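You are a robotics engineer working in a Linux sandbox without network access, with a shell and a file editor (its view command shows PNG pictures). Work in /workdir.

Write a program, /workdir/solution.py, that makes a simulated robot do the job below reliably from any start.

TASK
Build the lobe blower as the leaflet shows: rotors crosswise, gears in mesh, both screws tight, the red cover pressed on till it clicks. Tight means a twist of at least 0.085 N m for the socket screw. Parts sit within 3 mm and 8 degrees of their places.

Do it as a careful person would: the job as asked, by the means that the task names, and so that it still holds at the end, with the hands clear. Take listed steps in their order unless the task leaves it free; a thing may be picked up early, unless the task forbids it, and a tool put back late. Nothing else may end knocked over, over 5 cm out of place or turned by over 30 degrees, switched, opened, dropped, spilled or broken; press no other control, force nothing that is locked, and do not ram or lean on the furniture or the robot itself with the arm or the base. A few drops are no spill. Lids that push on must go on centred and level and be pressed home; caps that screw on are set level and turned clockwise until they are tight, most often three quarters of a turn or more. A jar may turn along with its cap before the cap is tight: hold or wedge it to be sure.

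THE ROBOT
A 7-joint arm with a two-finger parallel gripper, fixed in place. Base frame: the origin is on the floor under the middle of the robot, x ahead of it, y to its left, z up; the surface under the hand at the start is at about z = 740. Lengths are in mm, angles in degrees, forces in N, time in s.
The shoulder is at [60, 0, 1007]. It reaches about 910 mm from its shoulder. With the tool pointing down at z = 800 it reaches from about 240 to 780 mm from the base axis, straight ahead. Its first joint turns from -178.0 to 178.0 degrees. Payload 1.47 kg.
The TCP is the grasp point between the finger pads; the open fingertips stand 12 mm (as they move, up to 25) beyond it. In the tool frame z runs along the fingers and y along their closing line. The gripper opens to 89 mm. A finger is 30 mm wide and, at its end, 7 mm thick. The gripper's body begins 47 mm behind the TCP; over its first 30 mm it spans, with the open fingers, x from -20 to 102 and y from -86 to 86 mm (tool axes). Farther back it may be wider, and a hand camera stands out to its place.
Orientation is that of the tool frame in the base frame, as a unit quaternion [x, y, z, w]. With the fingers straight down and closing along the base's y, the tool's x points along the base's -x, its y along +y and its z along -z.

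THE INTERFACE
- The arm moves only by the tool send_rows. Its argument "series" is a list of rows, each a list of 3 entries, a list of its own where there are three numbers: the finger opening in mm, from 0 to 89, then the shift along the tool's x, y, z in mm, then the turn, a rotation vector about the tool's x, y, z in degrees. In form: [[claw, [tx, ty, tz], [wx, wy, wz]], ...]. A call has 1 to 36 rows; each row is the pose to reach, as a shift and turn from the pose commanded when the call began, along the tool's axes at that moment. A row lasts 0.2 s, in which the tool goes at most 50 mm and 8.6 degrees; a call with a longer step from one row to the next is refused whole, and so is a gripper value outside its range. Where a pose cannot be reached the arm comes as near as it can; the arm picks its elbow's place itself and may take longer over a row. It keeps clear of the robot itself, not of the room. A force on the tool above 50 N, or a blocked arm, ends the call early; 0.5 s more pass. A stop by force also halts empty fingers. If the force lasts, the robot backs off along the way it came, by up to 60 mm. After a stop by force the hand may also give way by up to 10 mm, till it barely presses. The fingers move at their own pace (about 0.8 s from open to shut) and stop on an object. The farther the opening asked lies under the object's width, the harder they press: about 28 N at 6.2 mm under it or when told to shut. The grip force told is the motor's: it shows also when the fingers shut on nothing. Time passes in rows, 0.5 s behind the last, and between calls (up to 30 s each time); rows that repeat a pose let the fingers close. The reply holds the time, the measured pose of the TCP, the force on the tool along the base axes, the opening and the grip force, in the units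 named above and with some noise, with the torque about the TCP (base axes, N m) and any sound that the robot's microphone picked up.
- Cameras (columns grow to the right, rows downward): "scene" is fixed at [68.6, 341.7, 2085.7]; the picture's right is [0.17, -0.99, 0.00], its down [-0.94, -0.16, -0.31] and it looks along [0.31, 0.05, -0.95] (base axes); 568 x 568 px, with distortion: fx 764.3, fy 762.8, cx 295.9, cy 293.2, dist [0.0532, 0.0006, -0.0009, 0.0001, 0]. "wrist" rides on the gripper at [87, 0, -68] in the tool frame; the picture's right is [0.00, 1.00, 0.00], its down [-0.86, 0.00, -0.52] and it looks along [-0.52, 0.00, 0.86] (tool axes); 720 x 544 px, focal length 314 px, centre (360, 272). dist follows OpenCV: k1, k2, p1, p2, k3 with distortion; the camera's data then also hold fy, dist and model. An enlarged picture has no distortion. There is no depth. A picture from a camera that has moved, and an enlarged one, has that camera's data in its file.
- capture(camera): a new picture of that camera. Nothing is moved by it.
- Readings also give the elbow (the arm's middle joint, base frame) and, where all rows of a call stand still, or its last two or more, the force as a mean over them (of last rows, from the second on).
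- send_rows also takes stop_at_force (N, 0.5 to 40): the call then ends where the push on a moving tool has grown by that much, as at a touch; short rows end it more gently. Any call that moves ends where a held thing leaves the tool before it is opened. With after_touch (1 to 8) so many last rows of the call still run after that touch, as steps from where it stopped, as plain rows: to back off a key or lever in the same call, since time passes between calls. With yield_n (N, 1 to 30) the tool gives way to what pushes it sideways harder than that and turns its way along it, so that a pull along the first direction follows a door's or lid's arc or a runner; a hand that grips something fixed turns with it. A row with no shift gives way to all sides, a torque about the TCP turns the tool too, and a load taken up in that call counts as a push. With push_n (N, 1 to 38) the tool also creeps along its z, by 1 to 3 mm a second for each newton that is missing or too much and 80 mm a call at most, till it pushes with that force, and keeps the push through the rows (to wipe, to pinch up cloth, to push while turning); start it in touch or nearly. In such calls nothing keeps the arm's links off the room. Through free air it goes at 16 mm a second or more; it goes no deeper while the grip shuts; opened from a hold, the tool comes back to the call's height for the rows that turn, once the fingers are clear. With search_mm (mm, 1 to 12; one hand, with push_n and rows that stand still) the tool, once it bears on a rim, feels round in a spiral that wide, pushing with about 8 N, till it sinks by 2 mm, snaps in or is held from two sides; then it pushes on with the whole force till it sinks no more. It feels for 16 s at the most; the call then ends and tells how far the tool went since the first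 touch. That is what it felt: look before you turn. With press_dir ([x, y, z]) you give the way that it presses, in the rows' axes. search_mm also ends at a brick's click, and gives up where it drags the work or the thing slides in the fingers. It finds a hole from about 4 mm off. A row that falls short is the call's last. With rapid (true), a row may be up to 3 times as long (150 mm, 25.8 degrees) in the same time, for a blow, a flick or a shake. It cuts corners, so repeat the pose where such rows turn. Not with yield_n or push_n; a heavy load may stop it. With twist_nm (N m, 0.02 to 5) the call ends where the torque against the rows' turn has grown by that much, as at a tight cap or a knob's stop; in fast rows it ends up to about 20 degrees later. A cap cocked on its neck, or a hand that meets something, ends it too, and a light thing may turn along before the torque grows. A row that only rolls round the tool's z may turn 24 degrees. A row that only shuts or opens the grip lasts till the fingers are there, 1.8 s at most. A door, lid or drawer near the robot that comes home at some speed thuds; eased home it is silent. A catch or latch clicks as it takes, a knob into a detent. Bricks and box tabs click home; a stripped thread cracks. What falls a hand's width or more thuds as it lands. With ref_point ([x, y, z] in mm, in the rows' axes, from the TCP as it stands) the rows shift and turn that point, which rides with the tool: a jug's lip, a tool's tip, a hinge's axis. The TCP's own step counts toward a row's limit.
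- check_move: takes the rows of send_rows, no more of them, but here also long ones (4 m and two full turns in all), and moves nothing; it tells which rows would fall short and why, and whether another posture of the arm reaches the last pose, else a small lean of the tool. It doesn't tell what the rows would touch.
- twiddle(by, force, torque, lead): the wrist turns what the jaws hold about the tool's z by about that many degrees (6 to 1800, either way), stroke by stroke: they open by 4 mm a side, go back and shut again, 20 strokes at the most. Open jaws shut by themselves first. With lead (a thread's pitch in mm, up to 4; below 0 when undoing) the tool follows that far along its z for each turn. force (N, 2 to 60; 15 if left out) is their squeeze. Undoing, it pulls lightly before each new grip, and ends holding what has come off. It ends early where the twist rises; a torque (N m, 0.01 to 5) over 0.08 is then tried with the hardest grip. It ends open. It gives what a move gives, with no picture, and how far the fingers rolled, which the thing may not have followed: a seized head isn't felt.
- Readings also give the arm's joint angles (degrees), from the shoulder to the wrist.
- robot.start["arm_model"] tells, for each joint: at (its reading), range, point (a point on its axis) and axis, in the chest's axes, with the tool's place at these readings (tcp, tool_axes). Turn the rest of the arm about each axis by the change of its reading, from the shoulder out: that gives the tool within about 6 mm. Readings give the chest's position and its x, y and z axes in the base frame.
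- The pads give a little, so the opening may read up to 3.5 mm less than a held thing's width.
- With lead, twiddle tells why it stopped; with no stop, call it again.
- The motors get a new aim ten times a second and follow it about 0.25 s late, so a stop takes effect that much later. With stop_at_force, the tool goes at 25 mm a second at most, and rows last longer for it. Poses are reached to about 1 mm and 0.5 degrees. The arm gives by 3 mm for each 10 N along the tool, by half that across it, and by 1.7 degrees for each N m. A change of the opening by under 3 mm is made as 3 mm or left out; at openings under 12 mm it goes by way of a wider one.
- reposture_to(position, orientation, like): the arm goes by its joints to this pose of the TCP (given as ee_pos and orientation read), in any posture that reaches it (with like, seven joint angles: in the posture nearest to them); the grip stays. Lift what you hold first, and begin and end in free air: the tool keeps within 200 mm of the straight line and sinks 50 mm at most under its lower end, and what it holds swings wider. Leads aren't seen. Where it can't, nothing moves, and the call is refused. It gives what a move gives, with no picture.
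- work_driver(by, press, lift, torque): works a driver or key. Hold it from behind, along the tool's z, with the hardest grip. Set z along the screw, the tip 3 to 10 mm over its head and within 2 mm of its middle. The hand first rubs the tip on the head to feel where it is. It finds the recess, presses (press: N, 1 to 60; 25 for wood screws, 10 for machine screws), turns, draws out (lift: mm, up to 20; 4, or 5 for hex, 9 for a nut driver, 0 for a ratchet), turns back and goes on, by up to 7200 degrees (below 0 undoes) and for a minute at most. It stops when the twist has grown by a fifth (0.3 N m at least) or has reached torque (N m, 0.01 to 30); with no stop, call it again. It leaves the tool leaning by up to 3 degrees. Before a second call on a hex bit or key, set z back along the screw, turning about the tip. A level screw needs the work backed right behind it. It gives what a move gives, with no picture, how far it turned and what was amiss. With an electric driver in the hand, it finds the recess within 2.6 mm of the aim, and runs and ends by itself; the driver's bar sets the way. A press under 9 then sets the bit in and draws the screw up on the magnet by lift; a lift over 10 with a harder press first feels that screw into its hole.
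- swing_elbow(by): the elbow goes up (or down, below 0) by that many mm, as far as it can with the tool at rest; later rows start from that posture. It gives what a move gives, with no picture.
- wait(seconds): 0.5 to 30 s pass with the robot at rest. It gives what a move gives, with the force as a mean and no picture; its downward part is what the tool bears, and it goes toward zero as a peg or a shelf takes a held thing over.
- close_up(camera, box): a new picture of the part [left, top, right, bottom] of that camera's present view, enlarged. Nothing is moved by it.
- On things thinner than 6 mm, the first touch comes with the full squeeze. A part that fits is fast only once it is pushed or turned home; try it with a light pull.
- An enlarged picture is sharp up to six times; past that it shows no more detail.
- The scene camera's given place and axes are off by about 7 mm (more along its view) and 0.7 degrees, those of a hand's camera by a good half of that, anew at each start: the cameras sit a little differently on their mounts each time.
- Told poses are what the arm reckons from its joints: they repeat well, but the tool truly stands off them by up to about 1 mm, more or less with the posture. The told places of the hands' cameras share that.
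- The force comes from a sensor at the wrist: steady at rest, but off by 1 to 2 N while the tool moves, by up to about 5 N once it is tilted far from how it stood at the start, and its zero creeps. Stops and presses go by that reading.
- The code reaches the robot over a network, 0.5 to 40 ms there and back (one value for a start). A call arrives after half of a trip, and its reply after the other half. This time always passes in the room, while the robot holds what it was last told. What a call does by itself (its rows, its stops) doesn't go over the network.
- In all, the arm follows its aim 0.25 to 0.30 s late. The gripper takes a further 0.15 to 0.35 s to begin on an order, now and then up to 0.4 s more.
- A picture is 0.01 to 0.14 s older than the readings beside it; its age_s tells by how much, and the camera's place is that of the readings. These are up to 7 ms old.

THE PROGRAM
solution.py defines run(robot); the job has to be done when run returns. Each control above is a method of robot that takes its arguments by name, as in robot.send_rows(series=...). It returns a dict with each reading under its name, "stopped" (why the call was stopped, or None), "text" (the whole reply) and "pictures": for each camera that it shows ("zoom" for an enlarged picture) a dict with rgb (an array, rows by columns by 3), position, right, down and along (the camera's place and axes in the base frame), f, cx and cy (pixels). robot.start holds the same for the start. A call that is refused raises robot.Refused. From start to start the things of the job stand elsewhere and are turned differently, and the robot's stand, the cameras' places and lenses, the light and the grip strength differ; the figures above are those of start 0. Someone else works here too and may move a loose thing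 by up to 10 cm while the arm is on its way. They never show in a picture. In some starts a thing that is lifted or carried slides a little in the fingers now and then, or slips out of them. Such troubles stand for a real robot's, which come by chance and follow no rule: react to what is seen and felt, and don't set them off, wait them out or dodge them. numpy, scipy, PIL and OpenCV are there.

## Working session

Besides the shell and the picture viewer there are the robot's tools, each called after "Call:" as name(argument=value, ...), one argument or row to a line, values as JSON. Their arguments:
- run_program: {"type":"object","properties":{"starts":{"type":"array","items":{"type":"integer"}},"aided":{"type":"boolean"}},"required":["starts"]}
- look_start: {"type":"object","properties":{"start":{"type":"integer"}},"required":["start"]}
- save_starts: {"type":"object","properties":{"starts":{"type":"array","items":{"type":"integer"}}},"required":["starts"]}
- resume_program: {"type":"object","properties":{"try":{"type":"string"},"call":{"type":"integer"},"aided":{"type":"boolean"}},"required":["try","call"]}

Start 0 reads:
t: 0.0
ee_pos: [402.1, 351.5, 1046.3]
orientation: [0.0, 1.0, 0.0, 0.0]
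wrist_force: [0.0, 0.0, 0.0]
wrist_torque: [0.0, 0.0, 0.0]
opening: 88.9
gripper_force: 0.1
joint angles: [44.3, 2.1, 1.5, 101.4, -0.1, 76.5, -134.2]
elbow: [104.0, 45.0, 1298.0]
chest position: [0.0, -0.1, 1007.0]
chest axes: [[1.0, 0.0, 0.0], [0.0, 1.0, 0.0], [0.0, 0.0, 1.0]]
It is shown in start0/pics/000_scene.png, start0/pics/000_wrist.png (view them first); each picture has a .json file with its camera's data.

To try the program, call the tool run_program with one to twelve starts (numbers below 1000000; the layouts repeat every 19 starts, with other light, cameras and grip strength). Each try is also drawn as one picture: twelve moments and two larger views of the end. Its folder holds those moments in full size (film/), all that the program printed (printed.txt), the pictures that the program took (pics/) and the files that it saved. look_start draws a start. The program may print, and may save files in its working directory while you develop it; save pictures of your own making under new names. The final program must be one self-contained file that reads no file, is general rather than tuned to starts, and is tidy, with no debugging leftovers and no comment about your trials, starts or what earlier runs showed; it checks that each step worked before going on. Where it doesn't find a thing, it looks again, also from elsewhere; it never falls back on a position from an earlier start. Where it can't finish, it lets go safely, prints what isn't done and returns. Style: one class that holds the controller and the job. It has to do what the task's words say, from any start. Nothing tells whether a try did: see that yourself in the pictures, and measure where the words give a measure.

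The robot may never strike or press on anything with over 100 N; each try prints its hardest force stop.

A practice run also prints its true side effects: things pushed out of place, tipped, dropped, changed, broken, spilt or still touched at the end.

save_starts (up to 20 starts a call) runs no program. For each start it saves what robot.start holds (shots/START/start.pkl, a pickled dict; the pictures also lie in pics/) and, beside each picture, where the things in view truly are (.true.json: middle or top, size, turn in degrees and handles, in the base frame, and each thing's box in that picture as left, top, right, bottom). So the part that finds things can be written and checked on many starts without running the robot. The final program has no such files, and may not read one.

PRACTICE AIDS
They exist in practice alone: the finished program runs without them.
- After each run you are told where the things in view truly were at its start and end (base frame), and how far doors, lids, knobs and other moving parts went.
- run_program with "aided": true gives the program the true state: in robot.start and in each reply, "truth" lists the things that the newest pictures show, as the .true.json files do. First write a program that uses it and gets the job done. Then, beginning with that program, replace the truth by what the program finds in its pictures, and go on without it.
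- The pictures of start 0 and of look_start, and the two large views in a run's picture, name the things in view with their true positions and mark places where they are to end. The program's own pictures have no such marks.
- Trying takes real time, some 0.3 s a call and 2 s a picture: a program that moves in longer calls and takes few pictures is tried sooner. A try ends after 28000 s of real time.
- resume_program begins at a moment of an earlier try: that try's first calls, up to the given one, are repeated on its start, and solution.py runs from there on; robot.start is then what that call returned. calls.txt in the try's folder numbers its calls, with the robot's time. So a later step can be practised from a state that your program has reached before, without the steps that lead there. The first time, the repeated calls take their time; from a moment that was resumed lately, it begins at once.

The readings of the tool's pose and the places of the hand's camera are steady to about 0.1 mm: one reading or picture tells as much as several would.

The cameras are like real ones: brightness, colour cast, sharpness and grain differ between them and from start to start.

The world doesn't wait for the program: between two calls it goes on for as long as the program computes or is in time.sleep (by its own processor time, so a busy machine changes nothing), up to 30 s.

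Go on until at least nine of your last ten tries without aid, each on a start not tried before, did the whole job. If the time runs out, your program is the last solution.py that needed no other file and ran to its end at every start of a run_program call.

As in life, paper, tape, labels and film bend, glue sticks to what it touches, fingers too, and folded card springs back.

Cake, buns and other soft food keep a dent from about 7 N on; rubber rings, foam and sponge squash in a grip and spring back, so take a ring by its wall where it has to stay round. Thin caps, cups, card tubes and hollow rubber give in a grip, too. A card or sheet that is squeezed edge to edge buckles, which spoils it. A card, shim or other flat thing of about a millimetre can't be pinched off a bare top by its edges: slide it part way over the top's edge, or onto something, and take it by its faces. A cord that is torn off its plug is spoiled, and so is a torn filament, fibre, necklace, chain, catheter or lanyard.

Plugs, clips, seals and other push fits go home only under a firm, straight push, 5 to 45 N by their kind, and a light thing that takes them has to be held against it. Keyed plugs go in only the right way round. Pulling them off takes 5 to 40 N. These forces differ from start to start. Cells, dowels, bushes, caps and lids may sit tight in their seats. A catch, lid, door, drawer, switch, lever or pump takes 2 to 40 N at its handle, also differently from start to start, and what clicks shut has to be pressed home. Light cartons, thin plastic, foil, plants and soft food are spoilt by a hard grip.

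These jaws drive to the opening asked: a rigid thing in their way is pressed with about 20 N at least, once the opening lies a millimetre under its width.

```bash
cd /workdir && ls -laR . | head -50 && cat start0/pics/*.json && nproc && free -g && python3 -c "import numpy, scipy, cv2, PIL; print(numpy.__version__, scipy.__version__, cv2.__version__, PIL.__version__)"
```

```text
.:
total 16
drwxr-xr-x  4 agent agent 4096 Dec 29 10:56 .
drwxr-xr-x 22 root  root  4096 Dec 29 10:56 ..
drwxr-xr-x  2 agent agent 4096 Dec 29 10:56 pics
drwxr-xr-x  3 agent agent 4096 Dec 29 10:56 start0

./pics:
total 8
drwxr-xr-x 2 agent agent 4096 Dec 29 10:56 .
drwxr-xr-x 4 agent agent 4096 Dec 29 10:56 ..

./start0:
total 12
drwxr-xr-x 3 agent agent 4096 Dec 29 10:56 .
drwxr-xr-x 4 agent agent 4096 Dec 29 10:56 ..
drwxr-xr-x 2 agent agent 4096 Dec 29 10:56 pics

./start0/pics:
total 988
drwxr-xr-x 2 agent agent   4096 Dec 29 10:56 .
drwxr-xr-x 3 agent agent   4096 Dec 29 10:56 ..
-rw-r--r-- 1 agent agent    272 Jan  1  1970 000_scene.json
-rw-r--r-- 1 agent agent 417146 Jan  1  1970 000_scene.png
-rw-r--r-- 1 agent agent    194 Jan  1  1970 000_wrist.json
-rw-r--r-- 1 agent agent 577091 Jan  1  1970 000_wrist.png
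{"position": [68.6, 341.7, 2085.7], "right": [0.1715, -0.9852, 0.0], "down": [-0.9363, -0.163, -0.3111], "along": [0.3065, 0.0533, -0.9504], "f": 764.3, "cx": 295.9, "cy": 293.2, "fy": 762.8, "dist": [0.0532, 0.0006, -0.0009, 0.0001, 0], "model": "radial", "age_s": 0.104}{"position": [314.6, 352.2, 1113.1], "right": [0.0009, 1.0, -0.0006], "down": [0.8557, -0.0005, 0.5175], "along": [0.5175, -0.001, -0.8557], "f": 313.5, "cx": 360.0, "cy": 272.0, "age_s": 0.028}2
               total        used        free      shared  buff/cache   available
Mem:               3           0           3           0           0           3
Swap:              0           0           0
2.3.5 1.16.1 4.12.0 12.3.0
```

View /workdir/start0/pics/000_scene.png

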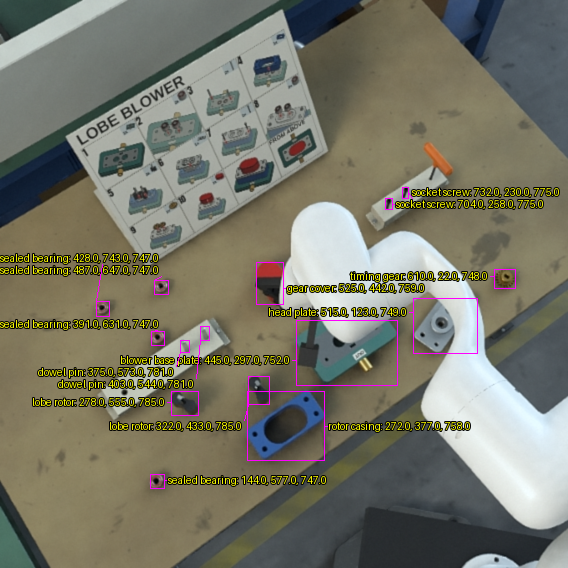

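View /workdir/start0/pics/000_wrist.png

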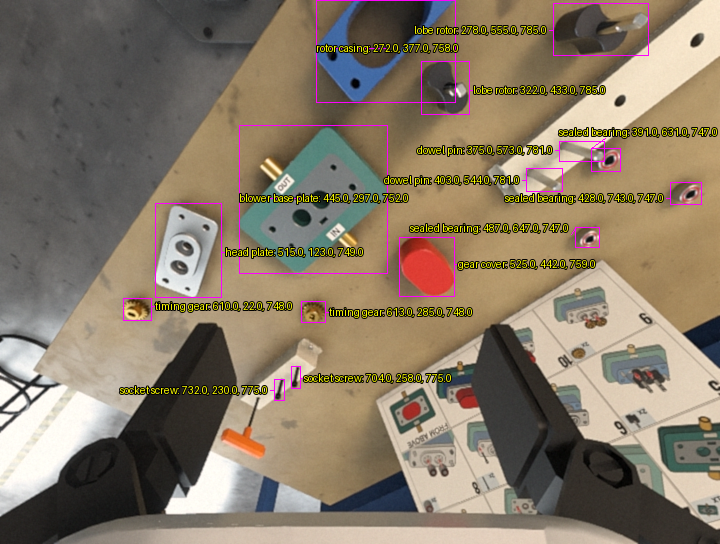

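Call:
save_starts(
  starts=[0,1,2,3,4,5,6,7,8,9,10,11,12,13,14,15,16,17,18],
)

```text
shots/0: start.pkl, pics/000_scene.true.json, pics/000_wrist.true.json
shots/1: start.pkl, pics/000_scene.true.json, pics/000_wrist.true.json
shots/2: start.pkl, pics/000_scene.true.json, pics/000_wrist.true.json
shots/3: start.pkl, pics/000_scene.true.json, pics/000_wrist.true.json
shots/4: start.pkl, pics/000_scene.true.json, pics/000_wrist.true.json
shots/5: start.pkl, pics/000_scene.true.json, pics/000_wrist.true.json
shots/6: start.pkl, pics/000_scene.true.json, pics/000_wrist.true.json
shots/7: start.pkl, pics/000_scene.true.json, pics/000_wrist.true.json
shots/8: start.pkl, pics/000_scene.true.json, pics/000_wrist.true.json
shots/9: start.pkl, pics/000_scene.true.json, pics/000_wrist.true.json
shots/10: start.pkl, pics/000_scene.true.json, pics/000_wrist.true.json
shots/11: start.pkl, pics/000_scene.true.json, pics/000_wrist.true.json
shots/12: start.pkl, pics/000_scene.true.json, pics/000_wrist.true.json
shots/13: start.pkl, pics/000_scene.true.json, pics/000_wrist.true.json
shots/14: start.pkl, pics/000_scene.true.json, pics/000_wrist.true.json
shots/15: start.pkl, pics/000_scene.true.json, pics/000_wrist.true.json
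shots/16: start.pkl, pics/000_scene.true.json, pics/000_wrist.true.json
shots/17: start.pkl, pics/000_scene.true.json, pics/000_wrist.true.json
shots/18: start.pkl, pics/000_scene.true.json, pics/000_wrist.true.json
```

```bash
cd /workdir && ls -R shots/0 && cat shots/0/pics/000_scene.true.json && echo && cat shots/0/pics/000_wrist.true.json && python3 -c "
import pickle
d=pickle.load(open('shots/0/start.pkl','rb'))
for k,v in d.items():
    if k=='pictures':
        for kk,vv in v.items(): print(kk,{a:(b if a!='rgb' else b.shape) for a,b in vv.items()})
    else: print(k,':',v)
"
```

```text
shots/0:
pics
start.pkl

shots/0/pics:
000_scene.json
000_scene.png
000_scene.true.json
000_wrist.json
000_wrist.png
000_wrist.true.json
{"time_s": 0.0, "things": [{"name": "blower base plate", "centre": [445.0, 297.0, 752.0], "size": [160.0, 142.0, 25.0], "yaw": 134.0, "tilt": 0, "foot_top_z": [740.0, 765.0], "box": [296, 320, 397, 385]}, {"name": "rotor casing", "centre": [272.0, 377.0, 758.0], "size": [130.0, 58.0, 37.0], "yaw": 134.0, "tilt": 0, "foot_top_z": [740.0, 777.0], "box": [247, 391, 324, 460]}, {"name": "head plate", "centre": [515.0, 123.0, 749.0], "size": [130.0, 58.0, 18.0], "yaw": 152.0, "tilt": 0, "foot_top_z": [740.0, 758.0], "box": [413, 298, 477, 353]}, {"name": "sealed bearing", "centre": [391.0, 631.0, 747.0], "size": [22.0, 22.0, 15.0], "yaw": -65.0, "tilt": 0, "foot_top_z": [740.0, 755.0], "box": [151, 331, 164, 345]}, {"name": "sealed bearing", "centre": [144.0, 577.0, 747.0], "size": [22.0, 22.0, 15.0], "yaw": -161.0, "tilt": 0, "foot_top_z": [740.0, 755.0], "box": [150, 474, 164, 488]}, {"name": "dowel pin", "centre": [375.0, 573.0, 781.0], "size": [8.0, 8.0, 72.0], "yaw": -45.0, "tilt": 0, "foot_top_z": [745.0, 817.0], "box": [180, 340, 189, 352]}, {"name":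 "lobe rotor", "centre": [278.0, 555.0, 785.0], "size": [47.0, 23.0, 91.0], "yaw": -110.0, "tilt": 0, "foot_top_z": [740.0, 831.0], "box": [171, 391, 198, 415]}, {"name": "timing gear", "centre": [610.0, 22.0, 748.0], "size": [35.0, 35.0, 17.0], "yaw": 64.0, "tilt": 0, "foot_top_z": [740.0, 757.0], "box": [494, 269, 515, 288]}, {"name": "sealed bearing", "centre": [487.0, 647.0, 747.0], "size": [22.0, 22.0, 15.0], "yaw": -121.0, "tilt": 0, "foot_top_z": [740.0, 755.0], "box": [154, 280, 168, 294]}, {"name": "sealed bearing", "centre": [428.0, 743.0, 747.0], "size": [22.0, 22.0, 15.0], "yaw": 142.0, "tilt": 0, "foot_top_z": [740.0, 755.0], "box": [96, 301, 109, 316]}, {"name": "dowel pin", "centre": [403.0, 544.0, 781.0], "size": [8.0, 8.0, 72.0], "yaw": -45.0, "tilt": 0, "foot_top_z": [745.0, 817.0], "box": [200, 326, 209, 340]}, {"name": "lobe rotor", "centre": [322.0, 433.0, 785.0], "size": [47.0, 23.0, 91.0], "yaw": -138.0, "tilt": 0, "foot_top_z": [740.0, 831.0], "box": [248, 376, 269, 404]}, {"name": "timing gear", "centre": [613.0, 285.0, 748.0], "size": [35.0, 35.0, 17.0], "yaw": 166.0, "tilt": 0, "foot_top_z": [740.0, 757.0]}, {"name": "socket screw", "centre": [704.0, 258.0, 775.0], "size": [10.0, 10.0, 61.0], "yaw": -45.0, "tilt": 0, "foot_top_z": [745.0, 806.0], "box": [385, 198, 392, 209]}, {"name": "socket screw", "centre": [732.0, 230.0, 775.0], "size": [10.0, 10.0, 61.0], "yaw": -45.0, "tilt": 0, "foot_top_z": [745.0, 806.0], "box": [402, 187, 408, 198]}, {"name": "gear cover", "centre": [525.0, 442.0, 759.0], "size": [78.0, 46.0, 38.0], "yaw": 46.0, "tilt": 0, "foot_top_z": [740.0, 778.0], "box": [256, 262, 283, 304]}]}
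{"time_s": 0.0, "things": [{"name": "blower base plate", "centre": [445.0, 297.0, 752.0], "size": [160.0, 142.0, 25.0], "yaw": 134.0, "tilt": 0, "foot_top_z": [740.0, 765.0], "box": [239, 125, 387, 273]}, {"name": "rotor casing", "centre": [272.0, 377.0, 758.0], "size": [130.0, 58.0, 37.0], "yaw": 134.0, "tilt": 0, "foot_top_z": [740.0, 777.0], "box": [316, 0, 455, 102]}, {"name": "head plate", "centre": [515.0, 123.0, 749.0], "size": [130.0, 58.0, 18.0], "yaw": 152.0, "tilt": 0, "foot_top_z": [740.0, 758.0], "box": [155, 203, 221, 297]}, {"name": "sealed bearing", "centre": [391.0, 631.0, 747.0], "size": [22.0, 22.0, 15.0], "yaw": -65.0, "tilt": 0, "foot_top_z": [740.0, 755.0], "box": [591, 148, 620, 171]}, {"name": "sealed bearing", "centre": [144.0, 577.0, 747.0], "size": [22.0, 22.0, 15.0], "yaw": -161.0, "tilt": 0, "foot_top_z": [740.0, 755.0]}, {"name": "dowel pin", "centre": [375.0, 573.0, 781.0], "size": [8.0, 8.0, 72.0], "yaw": -45.0, "tilt": 0, "foot_top_z": [745.0, 817.0], "box": [559, 141, 604, 161]}, {"name": "lobe rotor", "centre": [278.0, 555.0, 785.0], "size": [47.0, 23.0, 91.0], "yaw": -110.0, "tilt": 0, "foot_top_z": [740.0, 831.0], "box": [553, 3, 648, 55]}, {"name": "timing gear", "centre": [610.0, 22.0, 748.0], "size": [35.0, 35.0, 17.0], "yaw": 64.0, "tilt": 0, "foot_top_z": [740.0, 757.0], "box": [123, 298, 151, 320]}, {"name": "sealed bearing", "centre": [487.0, 647.0, 747.0], "size": [22.0, 22.0, 15.0], "yaw": -121.0, "tilt": 0, "foot_top_z": [740.0, 755.0], "box": [575, 227, 599, 247]}, {"name": "sealed bearing", "centre": [428.0, 743.0, 747.0], "size": [22.0, 22.0, 15.0], "yaw": 142.0, "tilt": 0, "foot_top_z": [740.0, 755.0], "box": [670, 182, 701, 204]}, {"name": "dowel pin", "centre": [403.0, 544.0, 781.0], "size": [8.0, 8.0, 72.0], "yaw": -45.0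, "tilt": 0, "foot_top_z": [745.0, 817.0], "box": [526, 168, 562, 191]}, {"name": "lobe rotor", "centre": [322.0, 433.0, 785.0], "size": [47.0, 23.0, 91.0], "yaw": -138.0, "tilt": 0, "foot_top_z": [740.0, 831.0], "box": [421, 61, 469, 114]}, {"name": "timing gear", "centre": [613.0, 285.0, 748.0], "size": [35.0, 35.0, 17.0], "yaw": 166.0, "tilt": 0, "foot_top_z": [740.0, 757.0], "box": [301, 301, 325, 322]}, {"name": "socket screw", "centre": [704.0, 258.0, 775.0], "size": [10.0, 10.0, 61.0], "yaw": -45.0, "tilt": 0, "foot_top_z": [745.0, 806.0], "box": [291, 366, 300, 388]}, {"name": "socket screw", "centre": [732.0, 230.0, 775.0], "size": [10.0, 10.0, 61.0], "yaw": -45.0, "tilt": 0, "foot_top_z": [745.0, 806.0], "box": [274, 379, 284, 400]}, {"name": "gear cover", "centre": [525.0, 442.0, 759.0], "size": [78.0, 46.0, 38.0], "yaw": 46.0, "tilt": 0, "foot_top_z": [740.0, 778.0], "box": [399, 237, 454, 296]}]}stopped : None
text : t: 0.0
ee_pos: [402.1, 351.5, 1046.3]
orientation: [0.0, 1.0, 0.0, 0.0]
wrist_force: [0.0, 0.0, 0.0]
wrist_torque: [0.0, 0.0, 0.0]
opening: 88.9
gripper_force: 0.1
joint angles: [44.3, 2.1, 1.5, 101.4, -0.1, 76.5, -134.2]
elbow: [104.0, 45.0, 1298.0]
chest position: [0.0, -0.1, 1007.0]
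chest axes: [[1.0, 0.0, 0.0], [0.0, 1.0, 0.0], [0.0, 0.0, 1.0]]
t : 0.0
ee_pos : [402.1, 351.5, 1046.3]
orientation : [0.0, 1.0, 0.0, 0.0]
wrist_force : [0.0, 0.0, 0.0]
wrist_torque : [0.0, 0.0, 0.0]
opening : 88.9
gripper_force : 0.1
joint angles : [44.3, 2.1, 1.5, 101.4, -0.1, 76.5, -134.2]
elbow : [104.0, 45.0, 1298.0]
chest position : [0.0, -0.1, 1007.0]
chest axes : [[1.0, 0.0, 0.0], [0.0, 1.0, 0.0], [0.0, 0.0, 1.0]]
scene {'position': array([  68.6,  341.7, 2085.7]), 'right': array([ 0.1715, -0.9852,  0.    ]), 'down': array([-0.9363, -0.163 , -0.3111]), 'along': array([ 0.3065,  0.0533, -0.9504]), 'f': 764.3, 'cx': 295.9, 'cy': 293.2, 'fy': 762.8, 'dist': array([ 0.0532,  0.0006, -0.0009,  0.0001,  0.    ]), 'model': 'radial', 'age_s': 0.104, 'rgb': (568, 568, 3)}
wrist {'position': array([ 314.6,  352.2, 1113.1]), 'right': array([ 9.e-04,  1.e+00, -6.e-04]), 'down': array([ 8.557e-01, -5.000e-04,  5.175e-01]), 'along': array([ 0.5175, -0.001 , -0.8557]), 'f': 313.5, 'cx': 360.0, 'cy': 272.0, 'age_s': 0.028, 'rgb': (544, 720, 3)}
arm_model : {'at': [44.35, 2.11, 1.48, 101.43, -0.1, 76.45, -134.17], 'range': [[-175.0, 175.0], [-116.0, 118.0], [-175.0, 175.0], [-3.0, 181.0], [-175.0, 175.0], [-95.0, 178.0], [-175.0, 175.0]], 'point': [[60.0, 0.0, 0.0], [60.0, 0.0, 0.0], [67.7, 7.5, 292.8], [104.3, 45.2, 290.9], [349.0, 297.0, 286.0], [349.0, 297.0, 286.0], [402.0, 351.5, 189.1]], 'axis': [[0.0, 0.0, 1.0], [-0.699, 0.7151, 0.0], [0.0263, 0.0258, 0.9993], [-0.7172, 0.6968, 0.001], [0.6773, 0.6975, -0.2341], [-0.7175, 0.6965, -0.0007], [0.0006, -0.0004, -1.0]], 'slides': [False, False, False, False, False, False, False], 'tcp': [402.0, 351.4, 39.3], 'tool_axes': [[-1.0, -0.0003, -0.0006], [-0.0003, 1.0, -0.0004], [0.0006, -0.0004, -1.0]]}
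```

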